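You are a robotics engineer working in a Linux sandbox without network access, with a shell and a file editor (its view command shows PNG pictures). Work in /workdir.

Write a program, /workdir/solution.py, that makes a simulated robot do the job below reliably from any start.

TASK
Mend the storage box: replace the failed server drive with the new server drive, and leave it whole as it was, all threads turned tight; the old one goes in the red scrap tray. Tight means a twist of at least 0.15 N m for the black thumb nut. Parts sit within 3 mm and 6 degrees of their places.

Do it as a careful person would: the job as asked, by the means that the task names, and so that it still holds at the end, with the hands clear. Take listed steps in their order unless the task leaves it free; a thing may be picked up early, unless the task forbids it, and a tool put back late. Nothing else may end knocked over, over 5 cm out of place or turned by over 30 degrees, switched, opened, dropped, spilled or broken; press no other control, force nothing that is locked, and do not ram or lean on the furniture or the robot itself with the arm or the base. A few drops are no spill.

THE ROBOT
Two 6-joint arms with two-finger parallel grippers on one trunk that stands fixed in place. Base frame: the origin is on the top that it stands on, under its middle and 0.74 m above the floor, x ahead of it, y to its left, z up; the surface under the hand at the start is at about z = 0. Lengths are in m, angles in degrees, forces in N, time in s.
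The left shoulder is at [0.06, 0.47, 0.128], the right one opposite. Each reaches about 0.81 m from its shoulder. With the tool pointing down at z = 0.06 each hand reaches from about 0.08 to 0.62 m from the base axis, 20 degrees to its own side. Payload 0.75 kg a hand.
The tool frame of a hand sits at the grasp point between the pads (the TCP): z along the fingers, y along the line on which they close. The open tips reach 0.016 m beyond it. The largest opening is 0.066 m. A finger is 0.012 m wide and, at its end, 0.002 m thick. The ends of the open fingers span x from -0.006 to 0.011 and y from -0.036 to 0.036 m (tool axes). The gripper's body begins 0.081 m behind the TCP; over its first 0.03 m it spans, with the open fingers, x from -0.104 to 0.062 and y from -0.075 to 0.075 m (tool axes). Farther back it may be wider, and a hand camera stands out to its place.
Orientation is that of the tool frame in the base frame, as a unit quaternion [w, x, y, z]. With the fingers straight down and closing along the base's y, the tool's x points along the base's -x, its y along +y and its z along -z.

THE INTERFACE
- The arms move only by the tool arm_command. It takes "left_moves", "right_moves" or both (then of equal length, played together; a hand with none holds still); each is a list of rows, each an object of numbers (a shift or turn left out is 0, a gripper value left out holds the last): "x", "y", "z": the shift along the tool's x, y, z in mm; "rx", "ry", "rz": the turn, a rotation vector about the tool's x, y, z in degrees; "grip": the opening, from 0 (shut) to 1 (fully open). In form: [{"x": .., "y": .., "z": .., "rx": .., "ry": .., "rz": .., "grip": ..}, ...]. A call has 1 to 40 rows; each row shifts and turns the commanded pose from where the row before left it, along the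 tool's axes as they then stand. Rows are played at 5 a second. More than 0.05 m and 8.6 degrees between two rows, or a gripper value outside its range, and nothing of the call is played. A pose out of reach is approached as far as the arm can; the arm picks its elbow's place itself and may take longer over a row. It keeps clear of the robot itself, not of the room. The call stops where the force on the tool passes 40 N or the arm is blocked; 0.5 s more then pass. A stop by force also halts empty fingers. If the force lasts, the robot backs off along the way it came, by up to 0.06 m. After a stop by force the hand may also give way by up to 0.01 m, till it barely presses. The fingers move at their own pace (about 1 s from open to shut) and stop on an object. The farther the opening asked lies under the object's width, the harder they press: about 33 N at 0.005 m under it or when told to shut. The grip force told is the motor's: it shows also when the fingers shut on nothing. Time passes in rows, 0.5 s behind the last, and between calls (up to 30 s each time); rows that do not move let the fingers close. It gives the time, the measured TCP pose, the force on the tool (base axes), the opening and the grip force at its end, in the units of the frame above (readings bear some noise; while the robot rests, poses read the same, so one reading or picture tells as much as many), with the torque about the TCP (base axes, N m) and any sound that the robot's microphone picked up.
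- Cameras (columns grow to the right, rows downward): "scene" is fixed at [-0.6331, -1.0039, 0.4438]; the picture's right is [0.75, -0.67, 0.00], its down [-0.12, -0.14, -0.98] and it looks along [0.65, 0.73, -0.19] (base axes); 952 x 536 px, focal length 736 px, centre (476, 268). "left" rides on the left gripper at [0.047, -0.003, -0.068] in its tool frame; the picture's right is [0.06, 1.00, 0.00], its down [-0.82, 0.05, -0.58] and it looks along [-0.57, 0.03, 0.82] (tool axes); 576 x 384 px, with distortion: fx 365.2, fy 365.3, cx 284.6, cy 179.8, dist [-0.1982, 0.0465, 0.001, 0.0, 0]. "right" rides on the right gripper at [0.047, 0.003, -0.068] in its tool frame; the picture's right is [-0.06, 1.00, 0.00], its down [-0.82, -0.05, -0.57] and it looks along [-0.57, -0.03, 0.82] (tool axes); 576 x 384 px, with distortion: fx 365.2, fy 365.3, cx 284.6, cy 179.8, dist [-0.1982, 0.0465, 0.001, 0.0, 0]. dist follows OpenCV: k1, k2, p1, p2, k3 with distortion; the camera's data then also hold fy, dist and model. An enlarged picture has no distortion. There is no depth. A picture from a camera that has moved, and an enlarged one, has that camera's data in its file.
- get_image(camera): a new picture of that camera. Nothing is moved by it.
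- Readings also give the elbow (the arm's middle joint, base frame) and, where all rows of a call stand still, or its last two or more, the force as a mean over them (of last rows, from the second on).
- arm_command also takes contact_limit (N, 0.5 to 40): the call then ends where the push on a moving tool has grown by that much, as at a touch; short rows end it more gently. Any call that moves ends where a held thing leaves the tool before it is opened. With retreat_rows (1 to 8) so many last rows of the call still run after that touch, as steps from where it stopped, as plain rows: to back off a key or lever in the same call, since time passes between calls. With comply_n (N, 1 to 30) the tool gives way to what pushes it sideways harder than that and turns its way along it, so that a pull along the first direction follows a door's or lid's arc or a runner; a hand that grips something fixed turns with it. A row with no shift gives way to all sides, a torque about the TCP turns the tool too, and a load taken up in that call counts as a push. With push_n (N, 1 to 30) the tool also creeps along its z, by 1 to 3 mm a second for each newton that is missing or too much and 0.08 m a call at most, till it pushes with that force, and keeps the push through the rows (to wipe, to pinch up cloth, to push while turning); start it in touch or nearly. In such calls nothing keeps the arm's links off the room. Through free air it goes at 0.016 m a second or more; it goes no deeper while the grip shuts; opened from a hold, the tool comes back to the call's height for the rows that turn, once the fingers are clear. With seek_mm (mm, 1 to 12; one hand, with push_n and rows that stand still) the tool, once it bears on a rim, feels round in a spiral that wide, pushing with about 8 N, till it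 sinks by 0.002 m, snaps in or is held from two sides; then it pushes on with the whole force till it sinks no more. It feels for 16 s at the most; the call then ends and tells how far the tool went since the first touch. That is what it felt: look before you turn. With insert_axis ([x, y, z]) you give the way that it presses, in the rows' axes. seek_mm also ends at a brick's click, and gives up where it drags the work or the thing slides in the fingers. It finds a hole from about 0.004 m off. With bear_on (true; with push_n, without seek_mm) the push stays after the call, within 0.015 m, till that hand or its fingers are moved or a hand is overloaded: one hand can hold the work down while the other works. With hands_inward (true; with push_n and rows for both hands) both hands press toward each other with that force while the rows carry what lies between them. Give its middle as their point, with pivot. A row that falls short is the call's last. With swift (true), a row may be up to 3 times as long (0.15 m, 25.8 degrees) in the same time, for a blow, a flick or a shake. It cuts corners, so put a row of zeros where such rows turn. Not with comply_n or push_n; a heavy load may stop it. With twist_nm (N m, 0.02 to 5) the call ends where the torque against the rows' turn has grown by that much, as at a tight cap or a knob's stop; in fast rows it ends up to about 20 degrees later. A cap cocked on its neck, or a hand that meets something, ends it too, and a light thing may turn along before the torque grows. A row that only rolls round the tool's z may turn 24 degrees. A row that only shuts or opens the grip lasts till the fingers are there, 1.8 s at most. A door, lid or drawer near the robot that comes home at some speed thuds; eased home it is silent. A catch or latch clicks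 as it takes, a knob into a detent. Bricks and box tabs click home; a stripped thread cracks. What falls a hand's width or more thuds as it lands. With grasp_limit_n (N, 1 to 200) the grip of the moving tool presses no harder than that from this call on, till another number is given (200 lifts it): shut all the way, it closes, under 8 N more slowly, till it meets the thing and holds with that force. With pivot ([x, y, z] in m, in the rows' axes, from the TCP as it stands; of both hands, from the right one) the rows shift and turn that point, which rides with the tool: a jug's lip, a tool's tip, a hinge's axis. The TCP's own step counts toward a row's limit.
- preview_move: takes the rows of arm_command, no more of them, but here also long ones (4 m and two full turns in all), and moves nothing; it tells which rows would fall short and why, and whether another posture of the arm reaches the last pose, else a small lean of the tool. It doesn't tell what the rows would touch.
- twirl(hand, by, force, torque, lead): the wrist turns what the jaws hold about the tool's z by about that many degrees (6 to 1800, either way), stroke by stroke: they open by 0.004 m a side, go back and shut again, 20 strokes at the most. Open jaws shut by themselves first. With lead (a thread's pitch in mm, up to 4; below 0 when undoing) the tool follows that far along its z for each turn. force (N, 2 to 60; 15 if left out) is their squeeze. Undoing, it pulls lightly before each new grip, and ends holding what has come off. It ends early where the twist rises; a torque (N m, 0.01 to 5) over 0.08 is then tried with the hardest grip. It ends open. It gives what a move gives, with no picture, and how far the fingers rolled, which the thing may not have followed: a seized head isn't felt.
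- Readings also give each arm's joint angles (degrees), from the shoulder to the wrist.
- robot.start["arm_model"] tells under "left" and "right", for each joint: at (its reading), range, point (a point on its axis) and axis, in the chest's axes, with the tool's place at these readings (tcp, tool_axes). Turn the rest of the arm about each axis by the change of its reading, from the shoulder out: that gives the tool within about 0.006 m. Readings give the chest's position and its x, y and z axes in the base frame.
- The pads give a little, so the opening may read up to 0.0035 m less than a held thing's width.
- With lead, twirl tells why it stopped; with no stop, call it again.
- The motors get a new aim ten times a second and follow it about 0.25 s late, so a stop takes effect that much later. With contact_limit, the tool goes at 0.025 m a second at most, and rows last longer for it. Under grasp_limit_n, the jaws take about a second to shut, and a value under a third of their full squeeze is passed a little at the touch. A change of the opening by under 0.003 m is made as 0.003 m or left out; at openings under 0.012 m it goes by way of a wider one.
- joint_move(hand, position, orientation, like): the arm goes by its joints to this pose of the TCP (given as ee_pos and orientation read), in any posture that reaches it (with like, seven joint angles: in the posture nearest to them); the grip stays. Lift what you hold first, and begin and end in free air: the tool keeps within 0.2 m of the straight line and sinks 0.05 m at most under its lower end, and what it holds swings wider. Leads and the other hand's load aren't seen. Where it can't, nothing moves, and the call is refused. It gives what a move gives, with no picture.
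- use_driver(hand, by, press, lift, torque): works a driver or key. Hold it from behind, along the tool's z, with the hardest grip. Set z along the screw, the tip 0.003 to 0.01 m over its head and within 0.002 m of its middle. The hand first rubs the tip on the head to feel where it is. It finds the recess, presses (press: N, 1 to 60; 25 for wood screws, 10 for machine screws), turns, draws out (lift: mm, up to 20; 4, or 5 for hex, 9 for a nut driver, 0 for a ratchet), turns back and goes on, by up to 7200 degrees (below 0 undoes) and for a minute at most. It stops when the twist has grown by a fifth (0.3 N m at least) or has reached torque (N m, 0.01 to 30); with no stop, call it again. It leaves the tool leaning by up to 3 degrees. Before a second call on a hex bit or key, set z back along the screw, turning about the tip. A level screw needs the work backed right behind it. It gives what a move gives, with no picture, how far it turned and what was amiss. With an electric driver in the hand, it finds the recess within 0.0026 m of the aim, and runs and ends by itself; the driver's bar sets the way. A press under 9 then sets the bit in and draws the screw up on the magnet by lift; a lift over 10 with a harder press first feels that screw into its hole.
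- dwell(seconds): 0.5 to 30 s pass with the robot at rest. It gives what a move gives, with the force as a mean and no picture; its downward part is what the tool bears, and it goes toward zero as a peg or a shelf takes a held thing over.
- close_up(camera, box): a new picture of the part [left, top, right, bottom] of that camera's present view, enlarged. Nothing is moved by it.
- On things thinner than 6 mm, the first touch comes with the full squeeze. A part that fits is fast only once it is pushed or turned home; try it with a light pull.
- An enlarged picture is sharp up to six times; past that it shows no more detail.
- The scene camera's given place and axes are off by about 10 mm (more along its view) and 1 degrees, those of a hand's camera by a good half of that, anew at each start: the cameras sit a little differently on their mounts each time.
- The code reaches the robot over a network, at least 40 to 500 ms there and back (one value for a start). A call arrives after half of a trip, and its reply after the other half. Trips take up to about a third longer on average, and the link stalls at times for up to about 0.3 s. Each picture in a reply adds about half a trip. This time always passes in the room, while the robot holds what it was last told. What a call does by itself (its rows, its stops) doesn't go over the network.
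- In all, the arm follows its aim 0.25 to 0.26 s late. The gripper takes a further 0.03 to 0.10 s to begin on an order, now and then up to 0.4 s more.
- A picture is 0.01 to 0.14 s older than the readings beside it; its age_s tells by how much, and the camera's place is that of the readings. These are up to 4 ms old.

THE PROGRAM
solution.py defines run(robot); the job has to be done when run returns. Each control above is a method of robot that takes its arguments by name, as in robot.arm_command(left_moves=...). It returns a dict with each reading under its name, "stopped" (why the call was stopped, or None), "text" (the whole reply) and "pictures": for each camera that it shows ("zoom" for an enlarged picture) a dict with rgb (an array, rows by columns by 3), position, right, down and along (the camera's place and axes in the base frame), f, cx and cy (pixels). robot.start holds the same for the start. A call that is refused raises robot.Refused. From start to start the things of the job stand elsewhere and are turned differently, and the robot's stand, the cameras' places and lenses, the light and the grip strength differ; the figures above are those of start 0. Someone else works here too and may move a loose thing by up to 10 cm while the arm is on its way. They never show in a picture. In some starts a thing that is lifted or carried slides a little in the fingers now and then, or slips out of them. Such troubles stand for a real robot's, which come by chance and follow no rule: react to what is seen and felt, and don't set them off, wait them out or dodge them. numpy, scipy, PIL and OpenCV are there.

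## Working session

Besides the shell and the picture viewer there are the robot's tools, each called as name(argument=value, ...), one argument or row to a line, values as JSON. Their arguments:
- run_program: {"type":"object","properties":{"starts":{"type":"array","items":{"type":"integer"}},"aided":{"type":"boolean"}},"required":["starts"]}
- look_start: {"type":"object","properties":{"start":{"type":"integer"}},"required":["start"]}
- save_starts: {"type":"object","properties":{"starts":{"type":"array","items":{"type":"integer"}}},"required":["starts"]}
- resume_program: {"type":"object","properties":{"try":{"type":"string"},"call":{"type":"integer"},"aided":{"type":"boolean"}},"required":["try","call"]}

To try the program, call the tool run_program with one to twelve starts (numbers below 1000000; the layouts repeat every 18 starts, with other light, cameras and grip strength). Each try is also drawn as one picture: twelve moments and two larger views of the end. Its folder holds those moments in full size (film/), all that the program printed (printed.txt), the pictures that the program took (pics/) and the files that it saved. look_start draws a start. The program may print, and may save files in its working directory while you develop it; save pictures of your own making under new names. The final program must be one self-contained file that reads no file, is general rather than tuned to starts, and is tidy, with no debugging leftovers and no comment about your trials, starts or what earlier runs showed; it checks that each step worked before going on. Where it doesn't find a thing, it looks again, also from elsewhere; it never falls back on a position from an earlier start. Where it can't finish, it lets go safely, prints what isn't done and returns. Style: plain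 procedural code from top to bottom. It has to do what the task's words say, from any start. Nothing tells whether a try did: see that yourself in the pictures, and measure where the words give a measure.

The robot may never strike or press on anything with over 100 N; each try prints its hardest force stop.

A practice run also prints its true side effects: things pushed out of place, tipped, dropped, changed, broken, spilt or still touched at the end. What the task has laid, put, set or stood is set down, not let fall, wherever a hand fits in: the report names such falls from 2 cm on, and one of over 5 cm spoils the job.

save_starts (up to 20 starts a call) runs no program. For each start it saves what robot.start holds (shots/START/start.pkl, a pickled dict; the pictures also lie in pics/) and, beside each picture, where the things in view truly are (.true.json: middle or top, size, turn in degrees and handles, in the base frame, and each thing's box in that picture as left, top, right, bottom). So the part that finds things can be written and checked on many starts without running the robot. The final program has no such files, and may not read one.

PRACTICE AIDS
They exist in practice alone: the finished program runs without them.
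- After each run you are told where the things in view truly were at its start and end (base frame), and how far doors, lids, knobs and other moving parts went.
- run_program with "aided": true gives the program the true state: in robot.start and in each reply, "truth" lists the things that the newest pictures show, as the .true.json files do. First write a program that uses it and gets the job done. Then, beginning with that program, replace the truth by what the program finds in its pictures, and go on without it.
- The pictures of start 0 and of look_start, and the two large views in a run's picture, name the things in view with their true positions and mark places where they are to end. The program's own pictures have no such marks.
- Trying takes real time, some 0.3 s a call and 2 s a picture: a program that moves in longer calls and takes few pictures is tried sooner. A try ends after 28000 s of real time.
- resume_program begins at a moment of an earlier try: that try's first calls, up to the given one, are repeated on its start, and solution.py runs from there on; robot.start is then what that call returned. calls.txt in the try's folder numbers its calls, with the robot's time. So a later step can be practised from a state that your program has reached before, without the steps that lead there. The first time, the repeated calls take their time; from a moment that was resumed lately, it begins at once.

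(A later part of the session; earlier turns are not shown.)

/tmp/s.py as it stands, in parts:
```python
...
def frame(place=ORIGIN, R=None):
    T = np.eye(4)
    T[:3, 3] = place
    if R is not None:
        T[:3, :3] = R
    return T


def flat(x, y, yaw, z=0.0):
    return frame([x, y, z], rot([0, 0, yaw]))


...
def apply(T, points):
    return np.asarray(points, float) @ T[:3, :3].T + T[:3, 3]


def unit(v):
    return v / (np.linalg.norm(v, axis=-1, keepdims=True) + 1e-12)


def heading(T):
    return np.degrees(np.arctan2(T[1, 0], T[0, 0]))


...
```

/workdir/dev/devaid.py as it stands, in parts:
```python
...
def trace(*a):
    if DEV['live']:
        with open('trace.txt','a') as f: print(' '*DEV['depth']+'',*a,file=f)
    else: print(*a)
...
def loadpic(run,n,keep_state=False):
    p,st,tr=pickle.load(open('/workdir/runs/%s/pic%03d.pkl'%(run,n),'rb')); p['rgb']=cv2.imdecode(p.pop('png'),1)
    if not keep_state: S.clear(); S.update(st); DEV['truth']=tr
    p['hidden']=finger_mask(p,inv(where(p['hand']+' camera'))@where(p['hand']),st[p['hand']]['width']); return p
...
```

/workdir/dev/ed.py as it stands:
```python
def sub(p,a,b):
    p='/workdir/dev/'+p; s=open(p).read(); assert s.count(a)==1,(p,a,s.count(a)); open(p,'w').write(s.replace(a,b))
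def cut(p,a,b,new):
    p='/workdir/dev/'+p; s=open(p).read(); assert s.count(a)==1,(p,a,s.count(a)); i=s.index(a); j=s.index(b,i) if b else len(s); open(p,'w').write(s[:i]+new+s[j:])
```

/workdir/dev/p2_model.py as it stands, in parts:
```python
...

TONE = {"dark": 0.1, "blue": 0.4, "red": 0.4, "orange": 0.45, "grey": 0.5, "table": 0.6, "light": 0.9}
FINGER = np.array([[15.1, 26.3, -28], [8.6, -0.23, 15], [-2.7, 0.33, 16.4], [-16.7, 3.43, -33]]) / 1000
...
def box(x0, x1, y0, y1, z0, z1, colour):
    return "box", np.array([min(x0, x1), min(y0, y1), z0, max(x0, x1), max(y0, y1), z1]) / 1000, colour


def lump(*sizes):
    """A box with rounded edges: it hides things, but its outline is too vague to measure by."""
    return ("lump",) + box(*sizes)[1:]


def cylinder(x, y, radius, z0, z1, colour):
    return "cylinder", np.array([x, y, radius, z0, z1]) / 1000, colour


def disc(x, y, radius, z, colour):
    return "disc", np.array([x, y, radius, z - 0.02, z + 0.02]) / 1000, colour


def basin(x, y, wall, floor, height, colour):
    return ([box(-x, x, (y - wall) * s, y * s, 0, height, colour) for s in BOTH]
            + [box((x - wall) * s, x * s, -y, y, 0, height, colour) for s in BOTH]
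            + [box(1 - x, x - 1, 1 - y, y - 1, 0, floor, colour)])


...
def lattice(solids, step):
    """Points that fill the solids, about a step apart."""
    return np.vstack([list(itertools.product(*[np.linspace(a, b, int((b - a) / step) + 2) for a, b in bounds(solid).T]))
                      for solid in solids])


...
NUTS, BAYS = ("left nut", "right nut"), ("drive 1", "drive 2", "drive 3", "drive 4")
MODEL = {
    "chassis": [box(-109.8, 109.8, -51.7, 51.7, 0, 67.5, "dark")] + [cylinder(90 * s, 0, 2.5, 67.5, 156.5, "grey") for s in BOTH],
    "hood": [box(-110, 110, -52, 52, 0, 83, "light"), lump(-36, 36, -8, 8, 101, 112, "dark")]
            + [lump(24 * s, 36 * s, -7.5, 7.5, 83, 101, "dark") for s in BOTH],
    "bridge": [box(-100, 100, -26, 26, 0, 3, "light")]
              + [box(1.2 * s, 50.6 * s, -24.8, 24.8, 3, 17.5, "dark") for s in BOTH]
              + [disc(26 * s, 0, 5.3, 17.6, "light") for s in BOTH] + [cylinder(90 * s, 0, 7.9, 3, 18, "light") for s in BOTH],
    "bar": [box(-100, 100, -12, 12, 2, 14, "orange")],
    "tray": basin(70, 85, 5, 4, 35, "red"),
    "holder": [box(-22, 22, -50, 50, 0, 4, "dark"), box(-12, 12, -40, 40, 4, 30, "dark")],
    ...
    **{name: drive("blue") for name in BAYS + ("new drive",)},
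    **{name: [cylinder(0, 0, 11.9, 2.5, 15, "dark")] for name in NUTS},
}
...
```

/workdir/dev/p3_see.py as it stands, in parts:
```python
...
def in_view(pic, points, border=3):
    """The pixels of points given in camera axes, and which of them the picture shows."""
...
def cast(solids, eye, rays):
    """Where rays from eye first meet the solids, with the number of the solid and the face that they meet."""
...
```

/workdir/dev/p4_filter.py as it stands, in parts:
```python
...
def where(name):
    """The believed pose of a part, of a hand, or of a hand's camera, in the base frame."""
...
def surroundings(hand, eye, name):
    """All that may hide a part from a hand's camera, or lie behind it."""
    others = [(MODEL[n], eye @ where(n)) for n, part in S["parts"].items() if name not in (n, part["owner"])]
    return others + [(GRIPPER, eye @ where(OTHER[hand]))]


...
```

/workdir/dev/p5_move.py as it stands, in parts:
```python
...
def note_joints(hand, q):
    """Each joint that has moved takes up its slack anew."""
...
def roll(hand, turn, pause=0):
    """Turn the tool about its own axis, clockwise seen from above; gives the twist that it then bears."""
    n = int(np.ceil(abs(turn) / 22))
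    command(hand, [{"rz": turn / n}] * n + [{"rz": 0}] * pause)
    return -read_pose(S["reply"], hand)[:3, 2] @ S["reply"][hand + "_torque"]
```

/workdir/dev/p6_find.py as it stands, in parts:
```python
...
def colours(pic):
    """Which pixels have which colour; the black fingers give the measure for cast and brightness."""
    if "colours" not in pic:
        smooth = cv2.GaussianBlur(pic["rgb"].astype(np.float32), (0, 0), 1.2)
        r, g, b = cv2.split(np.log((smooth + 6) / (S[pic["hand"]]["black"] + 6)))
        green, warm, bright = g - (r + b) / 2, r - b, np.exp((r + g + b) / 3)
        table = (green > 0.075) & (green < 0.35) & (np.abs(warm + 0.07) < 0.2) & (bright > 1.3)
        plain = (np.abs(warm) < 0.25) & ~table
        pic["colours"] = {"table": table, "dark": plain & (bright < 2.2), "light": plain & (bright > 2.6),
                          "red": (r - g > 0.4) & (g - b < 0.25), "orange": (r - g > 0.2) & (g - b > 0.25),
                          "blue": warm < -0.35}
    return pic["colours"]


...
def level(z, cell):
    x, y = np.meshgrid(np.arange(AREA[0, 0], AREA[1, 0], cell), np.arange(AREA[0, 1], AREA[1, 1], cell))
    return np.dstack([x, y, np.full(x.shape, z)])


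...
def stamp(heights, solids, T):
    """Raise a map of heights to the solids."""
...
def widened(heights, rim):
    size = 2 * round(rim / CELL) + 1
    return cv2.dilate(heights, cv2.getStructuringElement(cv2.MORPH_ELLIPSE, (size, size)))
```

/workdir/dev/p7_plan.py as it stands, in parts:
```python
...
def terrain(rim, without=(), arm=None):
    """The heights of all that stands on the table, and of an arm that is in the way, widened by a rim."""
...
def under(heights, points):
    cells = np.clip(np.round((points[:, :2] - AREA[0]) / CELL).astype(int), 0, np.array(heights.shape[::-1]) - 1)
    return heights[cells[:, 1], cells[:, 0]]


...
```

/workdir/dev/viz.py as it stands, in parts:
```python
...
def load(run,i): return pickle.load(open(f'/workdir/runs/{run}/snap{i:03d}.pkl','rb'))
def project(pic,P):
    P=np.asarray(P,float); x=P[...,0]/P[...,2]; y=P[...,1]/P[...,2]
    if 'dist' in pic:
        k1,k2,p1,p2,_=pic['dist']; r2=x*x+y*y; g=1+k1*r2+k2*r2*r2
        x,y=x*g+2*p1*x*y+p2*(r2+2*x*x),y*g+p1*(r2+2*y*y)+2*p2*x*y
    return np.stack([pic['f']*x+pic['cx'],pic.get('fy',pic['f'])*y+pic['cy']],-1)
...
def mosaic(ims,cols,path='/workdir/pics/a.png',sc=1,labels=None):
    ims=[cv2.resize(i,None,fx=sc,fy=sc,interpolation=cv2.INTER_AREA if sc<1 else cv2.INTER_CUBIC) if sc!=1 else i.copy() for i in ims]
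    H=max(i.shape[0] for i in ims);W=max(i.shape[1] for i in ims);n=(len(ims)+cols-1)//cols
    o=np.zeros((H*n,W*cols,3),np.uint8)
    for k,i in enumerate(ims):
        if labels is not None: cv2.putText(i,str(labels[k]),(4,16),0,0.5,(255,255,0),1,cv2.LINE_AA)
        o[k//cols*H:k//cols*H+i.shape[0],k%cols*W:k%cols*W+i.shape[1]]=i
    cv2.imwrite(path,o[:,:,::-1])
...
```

View /workdir/pics/a.png

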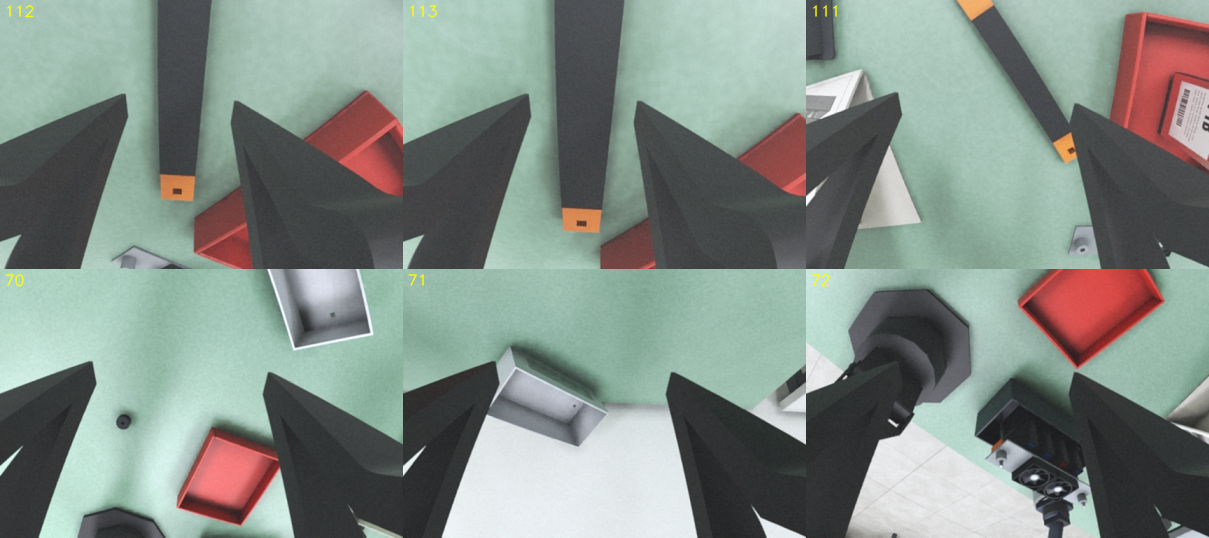

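```bash
cd /workdir/dev; cp -r /workdir/dev /workdir/snaps/dev_before_fallen 2>/dev/null; cat > /tmp/e.py <<'EOF'
from ed import *
sub('p2_model.py','''def basin(x, y, wall, floor, height, colour):''','''def shell(x, y, wall, height, floor, colour):''')
sub('p2_model.py','''[box(1 - x, x - 1, 1 - y, y - 1, 0, floor, colour)])''','''[box(1 - x, x - 1, 1 - y, y - 1, *floor, colour)])''')
sub('p2_model.py','basin(70, 85, 5, 4, 35, "red")','shell(70, 85, 5, 35, (0, 4), "red")')
sub('p2_model.py','"hood": [box(-110, 110, -52, 52, 0, 83, "light"), lump(-36, 36, -8, 8, 101, 112, "dark")]','"hood": shell(110, 52, 3, 83, (80, 83), "light") + [lump(-36, 36, -8, 8, 101, 112, "dark")]')
sub('p2_model.py','"bar": [box(-100, 100, -12, 12, 2, 14, "orange")],','"bar": [box(-100, 100, -12, 12, 2, 14, "orange"), lump(-78, 78, -12, 12, 0, 2, "dark")],')
sub('p2_model.py','''    **{name: [cylinder(0, 0, 11.9, 2.5, 15, "dark")] for name in NUTS},''','''    **{name: [cylinder(0, 0, 11.9, 3, 15, "dark"), cylinder(0, 0, 7.5, 0, 3, "dark"), disc(0, 0, 2.5, 0, "hole")] for name in NUTS},''')
sub('p2_model.py','TONE = {"dark": 0.1,','TONE = {"hole": 0.0, "dark": 0.1,')
sub('p6_find.py','''"blue": warm < -0.35}''','''"blue": warm < -0.35, "grey": plain, "hole": plain}''')
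EOF
PYTHONPATH=. python3 /tmp/e.py
cat > p6_lost.py <<'EOF'


# ---------------------------------------------------------------- finding a fallen part, in any pose

def skin(solids, count=200):
    """Points spread evenly over the outside of the solids, with their normals and colours."""
    corners = lattice(solids, 1)
    low, size = corners.min(0), np.ptp(corners, axis=0)
    step = np.sqrt(2 * size @ np.roll(size, 1) / count)
    points, normals, looks = [], [], []
    for normal in np.vstack([np.eye(3), -np.eye(3)]):
        cells = np.where(normal, 1, np.ceil(size / step)).astype(int)
        eye = low + 1000 * normal
        rays = low + size * (np.argwhere(np.ones(cells)) + 0.5) / cells - eye
        reach, which, _ = cast(solids, eye, rays)
        points += list(eye + rays[which >= 0] * reach[which >= 0, None])
        normals += [normal * np.prod(np.where(normal, 1, size / cells / step))] * (which >= 0).sum()
        looks += [list(TONE).index(solids[k][2]) for k in which[which >= 0]]
    return np.array(points), np.array(normals), np.array(looks)


def evidence(pic, name):
    """For each line of sight: how far the known things are, and for each colour whether it speaks for a part (1) or against (-1)."""
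    rays = np.dstack(np.meshgrid(SIGHTS, SIGHTS[40:-40], 1.0)).reshape(-1, 3)
    eye, ways = inv(pic["eye"])[:3, 3], rays @ pic["eye"][:3, :3]
    depth = eye[2] / np.maximum(-ways[:, 2], 1e-3)
    known, strange = np.full(len(rays), "table", object), np.zeros(len(rays), bool)
    for solids, T in surroundings(pic["hand"], pic["eye"], name)[:-1]:
        reach, which, _ = cast(solids, inv(T)[:3, 3], rays @ T[:3, :3])
        hit = reach < depth
        depth[hit], known[hit] = reach[hit], np.array([solid[2] for solid in solids])[which[hit]]
    for share in np.linspace(0.3, 1, 30):
        points = eye + ways * (depth * share)[:, None]
        strange |= under(S["heights"], points) > np.maximum(points[:, 2], 0)
    u, seen = in_view(pic, rays)
    shows = {colour: mask[tuple(u[:, ::-1].round().astype(int).T)] & seen for colour, mask in colours(pic).items()}
    definite = np.any([shows[colour] for colour in shows if colour not in ("grey", "hole")], 0)
    maps = []
    for colour in TONE:
        alike = {"grey": ("dark", "grey", "light"), "dark": ("dark", "grey"), "light": ("grey", "light")}.get(colour, (colour,))
        usual = cv2.dilate((strange | np.isin(known, alike)).astype(np.uint8).reshape(-1, len(SIGHTS)), np.ones((3, 3))).ravel()
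        maps.append(np.where(shows[colour], 1.0 - usual, -1.0 * definite))
    return pic["eye"], depth.astype(np.float32), np.array(maps, np.float32)


def vote(view, points, looks):
    """What one view says of points (camera axes) having these colours; nothing if they are out of sight."""
    _, depth, maps = view
    cells = ((points[..., :2] / np.maximum(points[..., 2:], 0.01) - SIGHTS[[0, 40]]) / (SIGHTS[1] - SIGHTS[0]) + 0.5).astype(int)
    k = np.clip(cells[..., 1], 0, len(SIGHTS) - 81) * len(SIGHTS) + np.clip(cells[..., 0], 0, len(SIGHTS) - 1)
    return maps[looks, k] * (points[..., 2] < depth[k] + 0.012)


def likeliest_pose(name, views, dismissed=()):
    """The pose of a part whose colours best explain what is new in the views, found by random tries and improvement."""
    rng, (points, normals, looks) = np.random.default_rng(len(dismissed)), skin(MODEL[name])
    middle = centre_of(name)
    points, size = points - middle, np.ptp(points, axis=0).max()
    spots = np.vstack([level(z, 0.01).reshape(-1, 3) for z in np.arange(0.008, 0.22, 0.016)])
    for place in dismissed:
        spots = spots[np.linalg.norm(spots - place, axis=1) > 0.04]
    gain = sum(vote(view, apply(view[0], spots)[:, None], np.unique(looks)).max(1) for view in views)
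    spots = spots[np.argsort(-gain)[:400]]
    views = [view for view in views if np.abs(vote(view, apply(view[0], spots), looks[0])).sum() > 3]

    def worth(places, turns):
        R = turns.as_matrix()
        total = -300 * len(views) * np.maximum(-0.002 - (places[:, 2:] + R[:, 2] @ points.T).min(1), 0) / size
        for view in views:
            eye = inv(view[0])[:3, 3]
            facing = np.einsum("nij,ni->nj", R, unit(eye - places)) @ normals.T
            Q = apply(view[0], places)[:, None] + points @ (view[0][:3, :3] @ R).transpose(0, 2, 1)
            total += (np.maximum(facing, 0) * vote(view, Q, looks)).sum(1)
        return total

    square = Rotation.create_group("O")
    turns = Rotation.from_euler("z", rng.uniform(0, 7, (4000, 1))) * square[rng.integers(24, size=4000)]
    places = spots[(400 * rng.random(4000)**2).astype(int)] - turns.apply(points[rng.integers(len(points), size=4000)])
    for spread in np.geomspace(1, 0.05, 14):
        best = np.argsort(-worth(places, turns))[:int(5 + 60 * spread)]
        parents, scale = np.r_[best, rng.choice(best, 900)], spread * np.r_[0 * best, rng.random(900)][:, None]
        flips = square[np.where((rng.random(len(parents)) < 0.25) & (scale[:, 0] > 0), rng.integers(24, size=len(parents)), IDENTITY)]
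        places = places[parents] + rng.normal(size=(len(parents), 3)) * scale * (0.008 + 0.1 * size)
        turns = Rotation.from_rotvec(rng.normal(size=(len(parents), 3)) * scale * 0.35) * turns[parents] * flips
    trace('likeliest', len(views), 'views', '%.0f' % worth(places[:1], turns[:1])[0])
    return frame(places[0], turns[0].as_matrix()) @ frame(-middle)


def centre_of(name):
    corners = lattice(MODEL[name], 1)
    return (corners.min(0) + corners.max(0)) / 2


SIGHTS = np.linspace(-1.05, 1.05, 271)
IDENTITY = int(np.argmin(Rotation.create_group("O").magnitude()))
EOF
cat core.py; cat build.py
cat > t_lost.py <<'EOF'
# offline test of the fallen-part finder on saved surveys: t_lost.py [name filter] 
import sys,glob,time
from core import *
def load_case(run,first,count=24):
    pics=[loadpic(run,n) for n in range(first,first+count)]
    cks=sorted(glob.glob('/workdir/runs/%s/ck_*.pkl'%run),key=lambda f:int(f.split('_')[-1][:-4]))
    S['heights']=pickle.load(open(cks[-1],'rb'))[0]['heights']
    return pics
if __name__=='__main__':
  for f in sorted(glob.glob('/workdir/runs/044*/cases.pkl')):
    run=f.split('/')[-2]; before=[]
    for n,first,t in pickle.load(open(f,'rb')):
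        if len(sys.argv)<2 or any(a in run+n for a in sys.argv[1:]):
            pics=load_case(run,first)
            for b in before: S['heights']=stamp(S['heights'],[box(-600*max(b['size']),600*max(b['size']),-600*max(b['size']),600*max(b['size']),0,2000*b['centre'][2],'dark')],flat(*b['centre'][:2],0))
            t0=time.time(); views=[evidence(p,n) for p in pics]; t1=time.time(); T=likeliest_pose(n,views)
            print(run[-2:],n,'err',(apply(T,centre_of(n))-t['centre'])*1000,'tilt %.0f/%d yaw %.0f/%d'%(np.degrees(np.arccos(T[2,2])),t['tilt'],heading(T),t['yaw']),'%.0fs %.0fs'%(t1-t0,time.time()-t1),flush=True)
        before.append(t)
EOF
export OMP_NUM_THREADS=1 OPENBLAS_NUM_THREADS=1; (python3 t_lost.py start72 start73 > /tmp/o1 2>&1 & python3 t_lost.py start76 start78 start79 start80 > /tmp/o2 2>&1; wait); cat /tmp/o1 /tmp/o2 | paste - - | cut -c1-150
```

```text
# development loader: all pN files in one namespace, plus logging and checkpoints
import glob as _g, pickle, os, sys, time, copy
for _f in sorted(_g.glob('/workdir/dev/p[0-9]_*.py')): exec(compile(open(_f).read(),_f,'exec'))
exec(compile(open('/workdir/dev/devaid.py').read(),'devaid.py','exec'))
import glob,re,sys
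s=''.join(open(f).read() for f in sorted(glob.glob('/workdir/dev/p[0-9]_*.py')))
s=''.join(l for l in s.splitlines(True) if not re.match(r'\s*trace\(',l))
s=re.sub(r'\n{4,}','\n\n\n',s)
open(sys.argv[1] if len(sys.argv)>1 else '/workdir/solution.py','w').write(s); print(len(s.splitlines()),'lines')
likeliest 12 views 4	72 left nut err [-263.6 -489.3    1.4] tilt 150/0 yaw -58/79 5s 3s
likeliest 12 views 56	72 right nut err [185.5 148.6 141.1] tilt 112/180 yaw -97/108 5s 3s
likeliest 14 views 2	72 hood err [-375.1 -362.5  297.3] tilt 135/9 yaw -10/-38 4s 3s
likeliest 20 views 0	72 bridge err [-187.1  848.4  105.7] tilt 170/10 yaw -147/-49 6s 4s
likeliest 11 views 0	72 bar err [ -42.4 1583.9  213.7] tilt 97/0 yaw -164/-16 7s 3s
likeliest 16 views 32	72 old drive err [-76.6 397.5 -49.3] tilt 61/27 yaw -37/-76 6s 4s
likeliest 14 views 5	73 left nut err [ -53.  -383.4    7.7] tilt 150/90 yaw 115/-116 4s 2s
likeliest 12 views 83	73 right nut err [-100.5  369.1   32.2] tilt 109/90 yaw -74/20 3s 2s
likeliest 17 views 0	73 hood err [-407.3  205.4  167.5] tilt 66/0 yaw 120/0 3s 3s
likeliest 16 views 0	73 bridge err [-260.3 -412.5  213.7] tilt 18/0 yaw -23/-104 6s 4s
likeliest 13 views 0	73 bar err [ -98.4 1103.   197.1] tilt 19/0 yaw -33/101 7s 3s
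likeliest 14 views 58	76 left nut err [-270.    -5.2  109.9] tilt 34/90 yaw -8/63 5s 3s
likeliest 13 views 3	76 right nut err [176.6  83.    2.3] tilt 168/90 yaw -62/152 5s 3s
likeliest 17 views 60	76 hood err [-367.4  202.6   10. ] tilt 123/90 yaw 19/159 4s 4s
likeliest 14 views 79	76 bridge err [-253.  -221.7  -50. ] tilt 125/0 yaw -145/-152 6s 4s
likeliest 15 views 5	78 left nut err [-224.7 -454.5    6.6] tilt 148/0 yaw -76/78 5s 3s
likeliest 15 views 48	78 right nut err [-115.2  346.4  136.4] tilt 85/0 yaw 78/-165 5s 3s
likeliest 14 views 100	79 left nut err [  47.4 -234.4   -1.6] tilt 175/180 yaw 118/-167 5s 2s
likeliest 14 views 111	79 right nut err [-208.2  513.7    1.3] tilt 163/0 yaw -130/20 3s 2s
likeliest 15 views 168	80 left nut err [-491.4 -204.9   38.3] tilt 101/0 yaw 104/53 3s 2s
likeliest 14 views 207	80 right nut err [-493.   448.9   28.8] tilt 96/0 yaw 95/-4 3s 2s
likeliest 16 views 157	80 hood err [-1.   4.2 23.8] tilt 174/0 yaw -60/-60 4s 4s
```

```bash
cd /workdir/dev; cat > t_evi.py <<'EOF'
import sys
from t_lost import *
from viz import mosaic
run,first,name,col=sys.argv[1],int(sys.argv[2]),sys.argv[3],sys.argv[4]; ks=[int(a) for a in sys.argv[5].split(',')]
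pics=load_case(run,first); ims=[]
for k in ks:
    v=evidence(pics[k],name); m=v[2][list(TONE).index(col)].reshape(-1,len(SIGHTS))
    ims+= [pics[k]['rgb'], cv2.resize(np.dstack([127+127*m]*3).astype(np.uint8),(576,384),interpolation=cv2.INTER_NEAREST)]
mosaic(ims,4,sc=0.55,labels=[str(k) for k in ks for _ in (0,1)])
EOF
python3 t_evi.py 044_start72 47 'left nut' dark 0,1,2,3,4,5,6,7
```

```text
(no output)
```

View /workdir/pics/a.png

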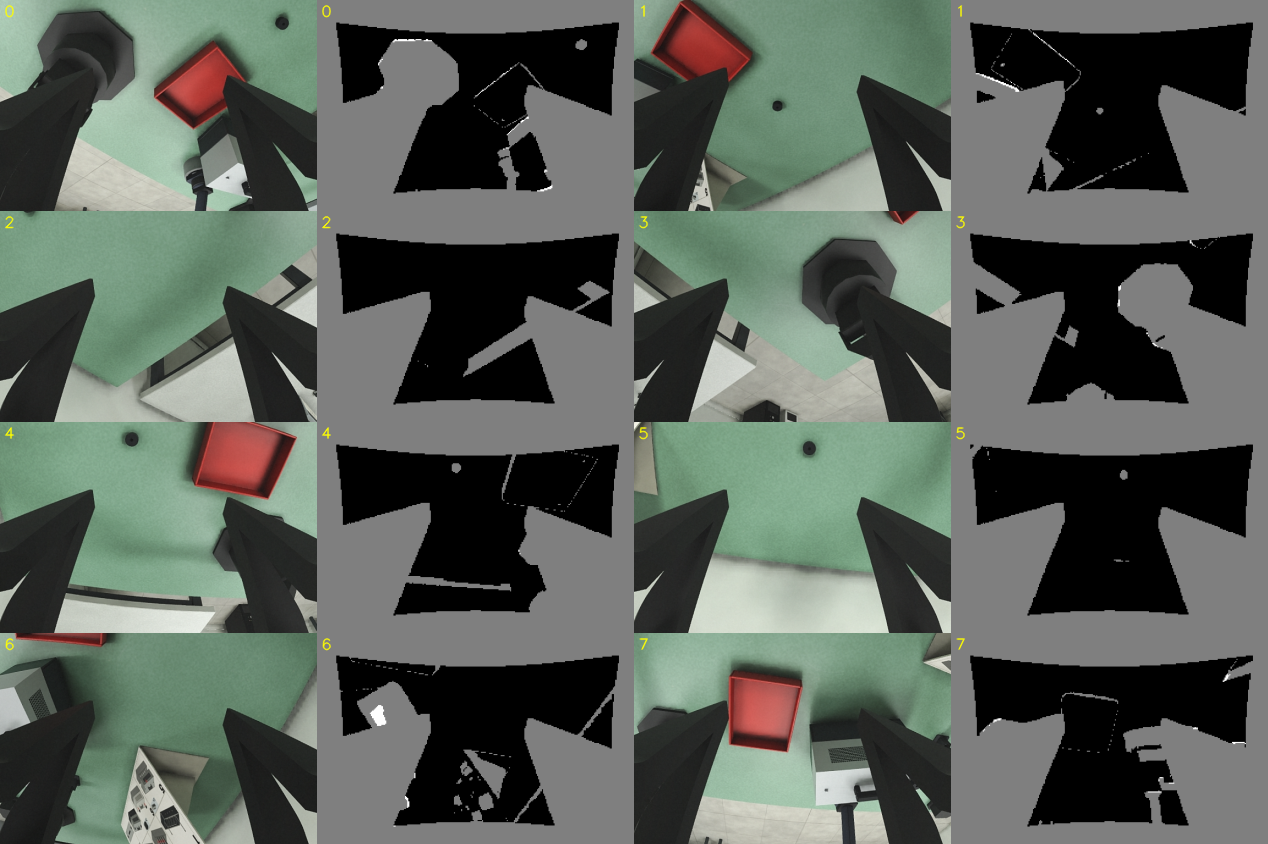

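```bash
cd /workdir/dev; sed -i 's/pickle.load(open(cks\[-1\]/pickle.load(open(cks[1]/' t_lost.py; export OMP_NUM_THREADS=1 OPENBLAS_NUM_THREADS=1; (python3 t_lost.py start72 start73 > /tmp/o1 2>&1 & python3 t_lost.py start76 start78 start79 start80 > /tmp/o2 2>&1; wait); cat /tmp/o1 /tmp/o2 | paste - - | cut -c1-150
```

```text
likeliest 15 views 101	72 left nut err [-210.3 -165.5   93.6] tilt 88/0 yaw -61/79 5s 3s
likeliest 16 views 95	72 right nut err [204.2 232.   89.4] tilt 95/180 yaw -80/108 5s 3s
likeliest 14 views 236	72 hood err [ 6.8  3.7 37.7] tilt 177/9 yaw 140/-38 4s 3s
likeliest 19 views 2	72 bridge err [169.3 246.2  94.8] tilt 76/10 yaw -81/-49 7s 4s
likeliest 15 views 131	72 bar err [5.8 1.6 2.7] tilt 19/0 yaw -15/-16 7s 4s
likeliest 16 views 32	72 old drive err [-76.6 397.5 -49.3] tilt 61/27 yaw -37/-76 7s 4s
likeliest 14 views 206	73 left nut err [-156.  -127.4   22.3] tilt 100/90 yaw 85/-116 5s 3s
likeliest 15 views 210	73 right nut err [-92.7 354.1  21.7] tilt 16/90 yaw 92/20 5s 3s
likeliest 16 views 114	73 hood err [ 1.6 -8.3 23.3] tilt 176/0 yaw 179/0 4s 3s
likeliest 12 views 211	73 bridge err [4.1 0.1 3.4] tilt 6/0 yaw -105/-104 7s 3s
likeliest 17 views 212	73 bar err [ 5.8 -1.  -0.6] tilt 3/0 yaw 101/101 7s 4s
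likeliest 14 views 62	76 left nut err [-266.8   -2.2  108.6] tilt 81/90 yaw 17/63 5s 3s
likeliest 15 views 156	76 right nut err [6.3 1.2 4.6] tilt 88/90 yaw -16/152 5s 3s
likeliest 10 views 191	76 hood err [10.4  6.8  5.5] tilt 88/90 yaw -20/159 4s 2s
likeliest 14 views 79	76 bridge err [-253.  -221.7  -50. ] tilt 125/0 yaw -145/-152 7s 3s
likeliest 15 views 108	78 left nut err [6.  3.8 2.4] tilt 87/0 yaw 81/78 5s 3s
likeliest 15 views 225	78 right nut err [3.8 3.2 0.9] tilt 44/0 yaw 96/-165 5s 3s
likeliest 14 views 121	79 left nut err [0.4 7.1 2.5] tilt 95/180 yaw -54/-167 5s 3s
likeliest 14 views 113	79 right nut err [-207.5  513.    -1.6] tilt 177/0 yaw 23/20 5s 3s
likeliest 16 views 169	80 left nut err [-489.5 -207.    40.4] tilt 98/0 yaw -79/53 5s 3s
likeliest 15 views 202	80 right nut err [-493.1  447.3   29. ] tilt 100/0 yaw 17/-4 5s 3s
likeliest 16 views 157	80 hood err [-1.   4.2 23.8] tilt 174/0 yaw -60/-60 4s 3s
```

```bash
cd /workdir/dev; cat > t_evi.py <<'EOF'
import sys
from t_lost import *
from viz import mosaic
ims=[]
for a in sys.argv[1:]:
    run,first,name,col,at=a.split(':'); pics=load_case('044_start'+run,int(first)); at=np.array(eval(at)); n=0
    for p in pics:
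        Q=apply(p['eye'],at)
        if in_view(p,Q[None],20)[1][0] and n<3:
            v=evidence(p,name); m=v[2][list(TONE).index(col)].reshape(-1,len(SIGHTS)); u=project(p,Q); n+=1
            c=(Q[:2]/Q[2]-SIGHTS[[0,40]])/(SIGHTS[1]-SIGHTS[0])
            ims+=[cv2.resize(cv2.getRectSubPix(p['rgb'],(200,200),tuple(map(float,u))),(210,210)), cv2.resize(cv2.getRectSubPix(np.dstack([127+127*m]*3).astype(np.uint8),(75,75),tuple(map(float,c))),(210,210))]
    ims+=[np.zeros((210,210,3),np.uint8)]*(6-2*n)
mosaic(ims,6,sc=1,labels=['']*len(ims))
EOF
python3 t_evi.py '72:47:left nut:dark:0.2,0.087,0.1' '73:47:left nut:dark:0.032,0.017,0.03' '79:83:right nut:dark:0.279,-0.109,0.008' '80:47:left nut:dark:0.037,0.01,0.045' '73:114:hood:light:0.31,-0.643,0.056'
```

```text
(no output)
```

View /workdir/pics/a.png

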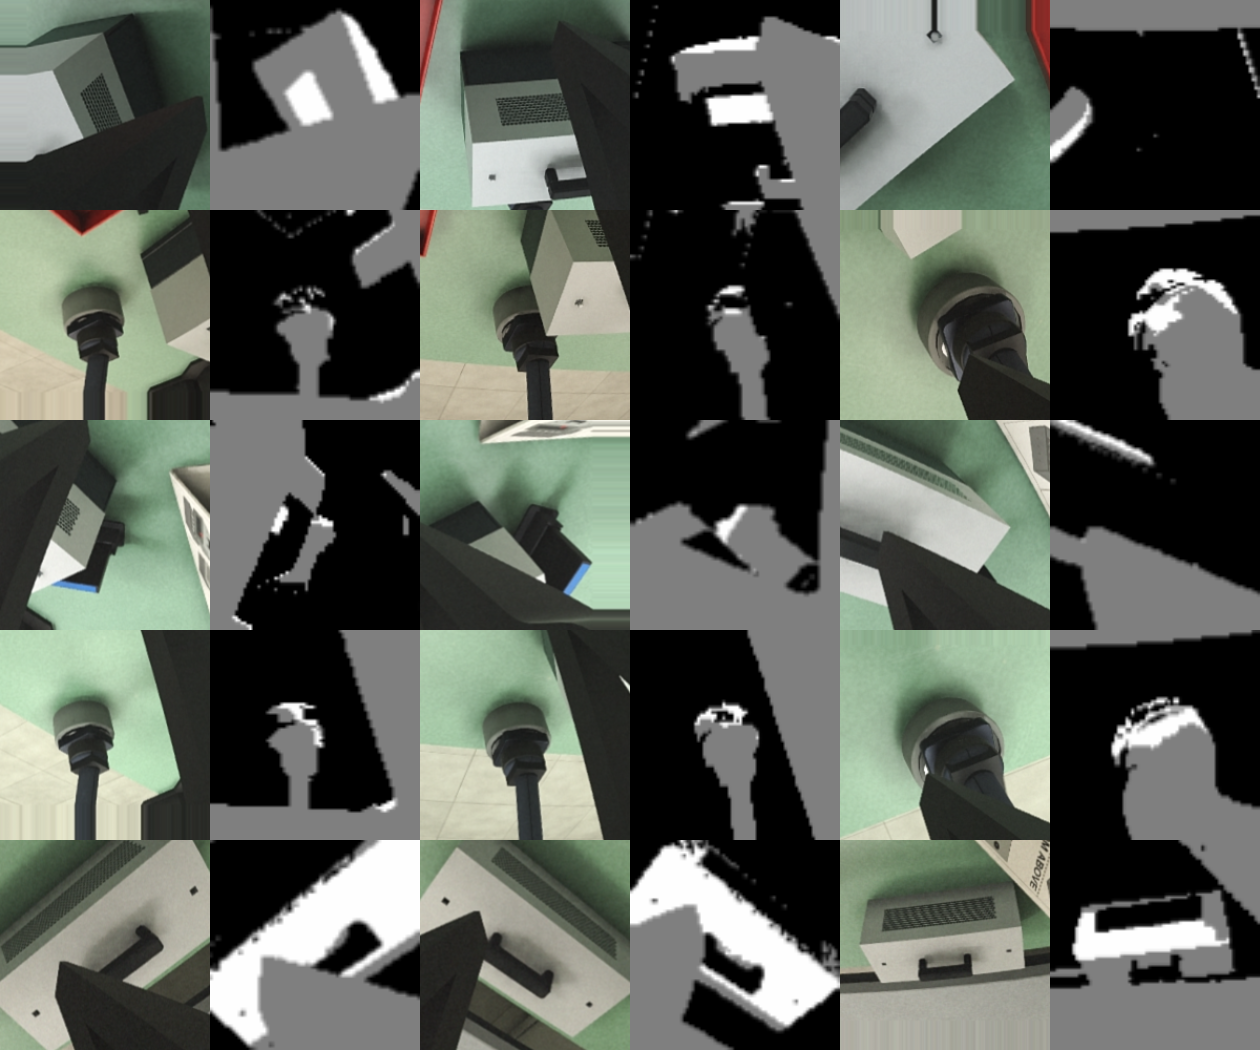

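```bash
cd /workdir/dev; cat > /tmp/e.py <<'EOF'
from ed import *
sub('p6_find.py','''"grey": plain, "hole": plain}''','''"grey": plain, "hole": plain,
                          "bare": table & (green > 0.65 * np.percentile(np.r_[green[table], 0.15], 70))}''')
cut('p6_lost.py','def evidence','def vote','''def evidence(pic, name):
    """For each line of sight: how far the known things are, and for each colour whether it speaks for a part (1) or against (-1)."""
    rays = np.dstack(np.meshgrid(SIGHTS, SIGHTS[40:-40], 1.0)).reshape(-1, 3)
    eye, ways = inv(pic["eye"])[:3, 3], rays @ pic["eye"][:3, :3]
    depth, known = eye[2] / np.maximum(-ways[:, 2], 1e-3), np.full(len(rays), "table", object)
    for solids, T in surroundings(pic["hand"], pic["eye"], name)[:-1]:
        reach, which, _ = cast(solids, inv(T)[:3, 3], rays @ T[:3, :3])
        hit = reach < depth
        depth[hit], known[hit] = reach[hit], np.array([solid[2] for solid in solids])[which[hit]]
    heights = widened(S["heights"], 0.015)
    for share in np.linspace(0.3, 1, 30):
        points = eye + ways * (depth * share)[:, None]
        known[under(heights, points) > np.maximum(points[:, 2], 0)] = "grey"
    u, seen = in_view(pic, rays)
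    shows = {colour: mask[tuple(u[:, ::-1].round().astype(int).T)] & seen for colour, mask in colours(pic).items()}

    def near(mask):
        return cv2.dilate(mask.astype(np.uint8).reshape(-1, len(SIGHTS)), np.ones((5, 5))).ravel()

    stands_out = np.where(shows["bare"], -1.0, seen * (1.0 - near(known != "table")))
    definite = np.any([shows[colour] for colour in ("bare", "dark", "light", "red", "orange", "blue")], 0)
    maps = []
    for colour in TONE:
        alike = ("dark", "grey", "light") if colour in ("grey", "hole") else (colour, "grey")[:1 + (colour in ("dark", "light"))]
        maps.append(stands_out + np.where(shows[colour], 1.0 - near(np.isin(known, alike)), -1.0 * definite))
    return pic["eye"], depth.astype(np.float32), np.array(maps, np.float32) / 2


''')
sub('p6_lost.py','''        total = -300 * len(views) * np.maximum(-0.002 - (places[:, 2:] + R[:, 2] @ points.T).min(1), 0) / size
''','''        placed = places[:, None] + points @ R.transpose(0, 2, 1)
        afloat = (placed[..., 2] - under(ground, placed.reshape(-1, 3)).reshape(len(R), -1)).min(1)
        total = -3000 * (np.maximum(-0.002 - placed[..., 2].min(1), 0) + np.maximum(afloat - 0.005, 0))
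''')
sub('p6_lost.py','''    middle = centre_of(name)
''','''    middle, ground = centre_of(name), terrain(0.01, [name])
''')
sub('t_lost.py',"t0=time.time();","S['reply']=None; take_reply=None; t0=time.time(); [(note_joints(p['hand'],p['q']),see(p,'chassis',0.7)) for p in pics]; [(note_joints(p['hand'],p['q']),p.update(eye=inv(where(p['hand']+' camera')))) for p in pics];")
sub('t_lost.py',"if __name__=='__main__':\n","if __name__=='__main__':\n  import core; core.trace=lambda *a: a[0]=='likeliest' and print(*a)\n")
EOF
PYTHONPATH=. python3 /tmp/e.py; export OMP_NUM_THREADS=1 OPENBLAS_NUM_THREADS=1; (python3 t_lost.py start72 start73 > /tmp/o1 2>&1 & python3 t_lost.py start76 start78 start79 start80 > /tmp/o2 2>&1; wait); cat /tmp/o1 /tmp/o2 | paste - - | cut -c1-150
```

```text
likeliest 23 views 231	72 left nut err [ 6.9  2.6 -1.2] tilt 87/0 yaw -131/79 6s 4s
likeliest 19 views 215	72 right nut err [6.5 0.8 1.7] tilt 17/180 yaw -4/108 6s 4s
likeliest 13 views 253	72 hood err [  9.3   8.2 -20.1] tilt 97/9 yaw 135/-38 5s 3s
likeliest 21 views 21	72 bridge err [-357.8 -871.3  -61.3] tilt 19/10 yaw -172/-49 9s 5s
likeliest 18 views 161	72 bar err [ 8.5 -0.   2.1] tilt 11/0 yaw -15/-16 9s 4s
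likeliest 13 views 56	72 old drive err [-147.4  131.8  -87.3] tilt 90/27 yaw -111/-76 9s 4s
likeliest 20 views 131	73 left nut err [-3.7  2.9 -1.6] tilt 89/90 yaw -96/-116 7s 4s
likeliest 18 views 141	73 right nut err [-1.5  0.5 -0.9] tilt 81/90 yaw -150/20 6s 4s
likeliest 8 views 126	73 hood err [  1.5 -13.4  -0.4] tilt 177/0 yaw 3/0 5s 2s
likeliest 14 views 289	73 bridge err [-1.7  0.  -0.7] tilt 1/0 yaw 76/-104 9s 3s
likeliest 18 views 245	73 bar err [-0.4  2.8  1.8] tilt 1/0 yaw 100/101 9s 4s
likeliest 10 views 61	76 left nut err [ 6.  -4.4 -1. ] tilt 77/90 yaw 1/63 6s 2s
likeliest 13 views 209	76 right nut err [ 4.1 -0.9 -0.6] tilt 96/90 yaw 162/152 6s 3s
likeliest 10 views 203	76 hood err [12.1  4.9  4.1] tilt 85/90 yaw -20/159 4s 2s
likeliest 14 views 108	76 bridge err [-226.1 -191.3 -105.7] tilt 147/0 yaw -128/-152 9s 3s
likeliest 15 views 206	78 left nut err [ 2.   2.6 -0.7] tilt 83/0 yaw 95/78 7s 3s
likeliest 11 views 95	78 right nut err [1.4 2.6 2.8] tilt 111/0 yaw -83/-165 6s 2s
likeliest 14 views 148	79 left nut err [-2.5  2.3  0.1] tilt 121/180 yaw 172/-167 6s 3s
likeliest 12 views 72	79 right nut err [-473.4  823.1    3.6] tilt 22/0 yaw 21/20 6s 3s
likeliest 23 views 144	80 left nut err [-3.9  1.2 -3.9] tilt 28/0 yaw 68/53 6s 4s
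likeliest 20 views 138	80 right nut err [-490.1  445.     0.1] tilt 90/0 yaw 81/-4 6s 4s
likeliest 12 views 117	80 hood err [-0.4 -1.5  3.1] tilt 3/0 yaw 120/-60 4s 3s
```

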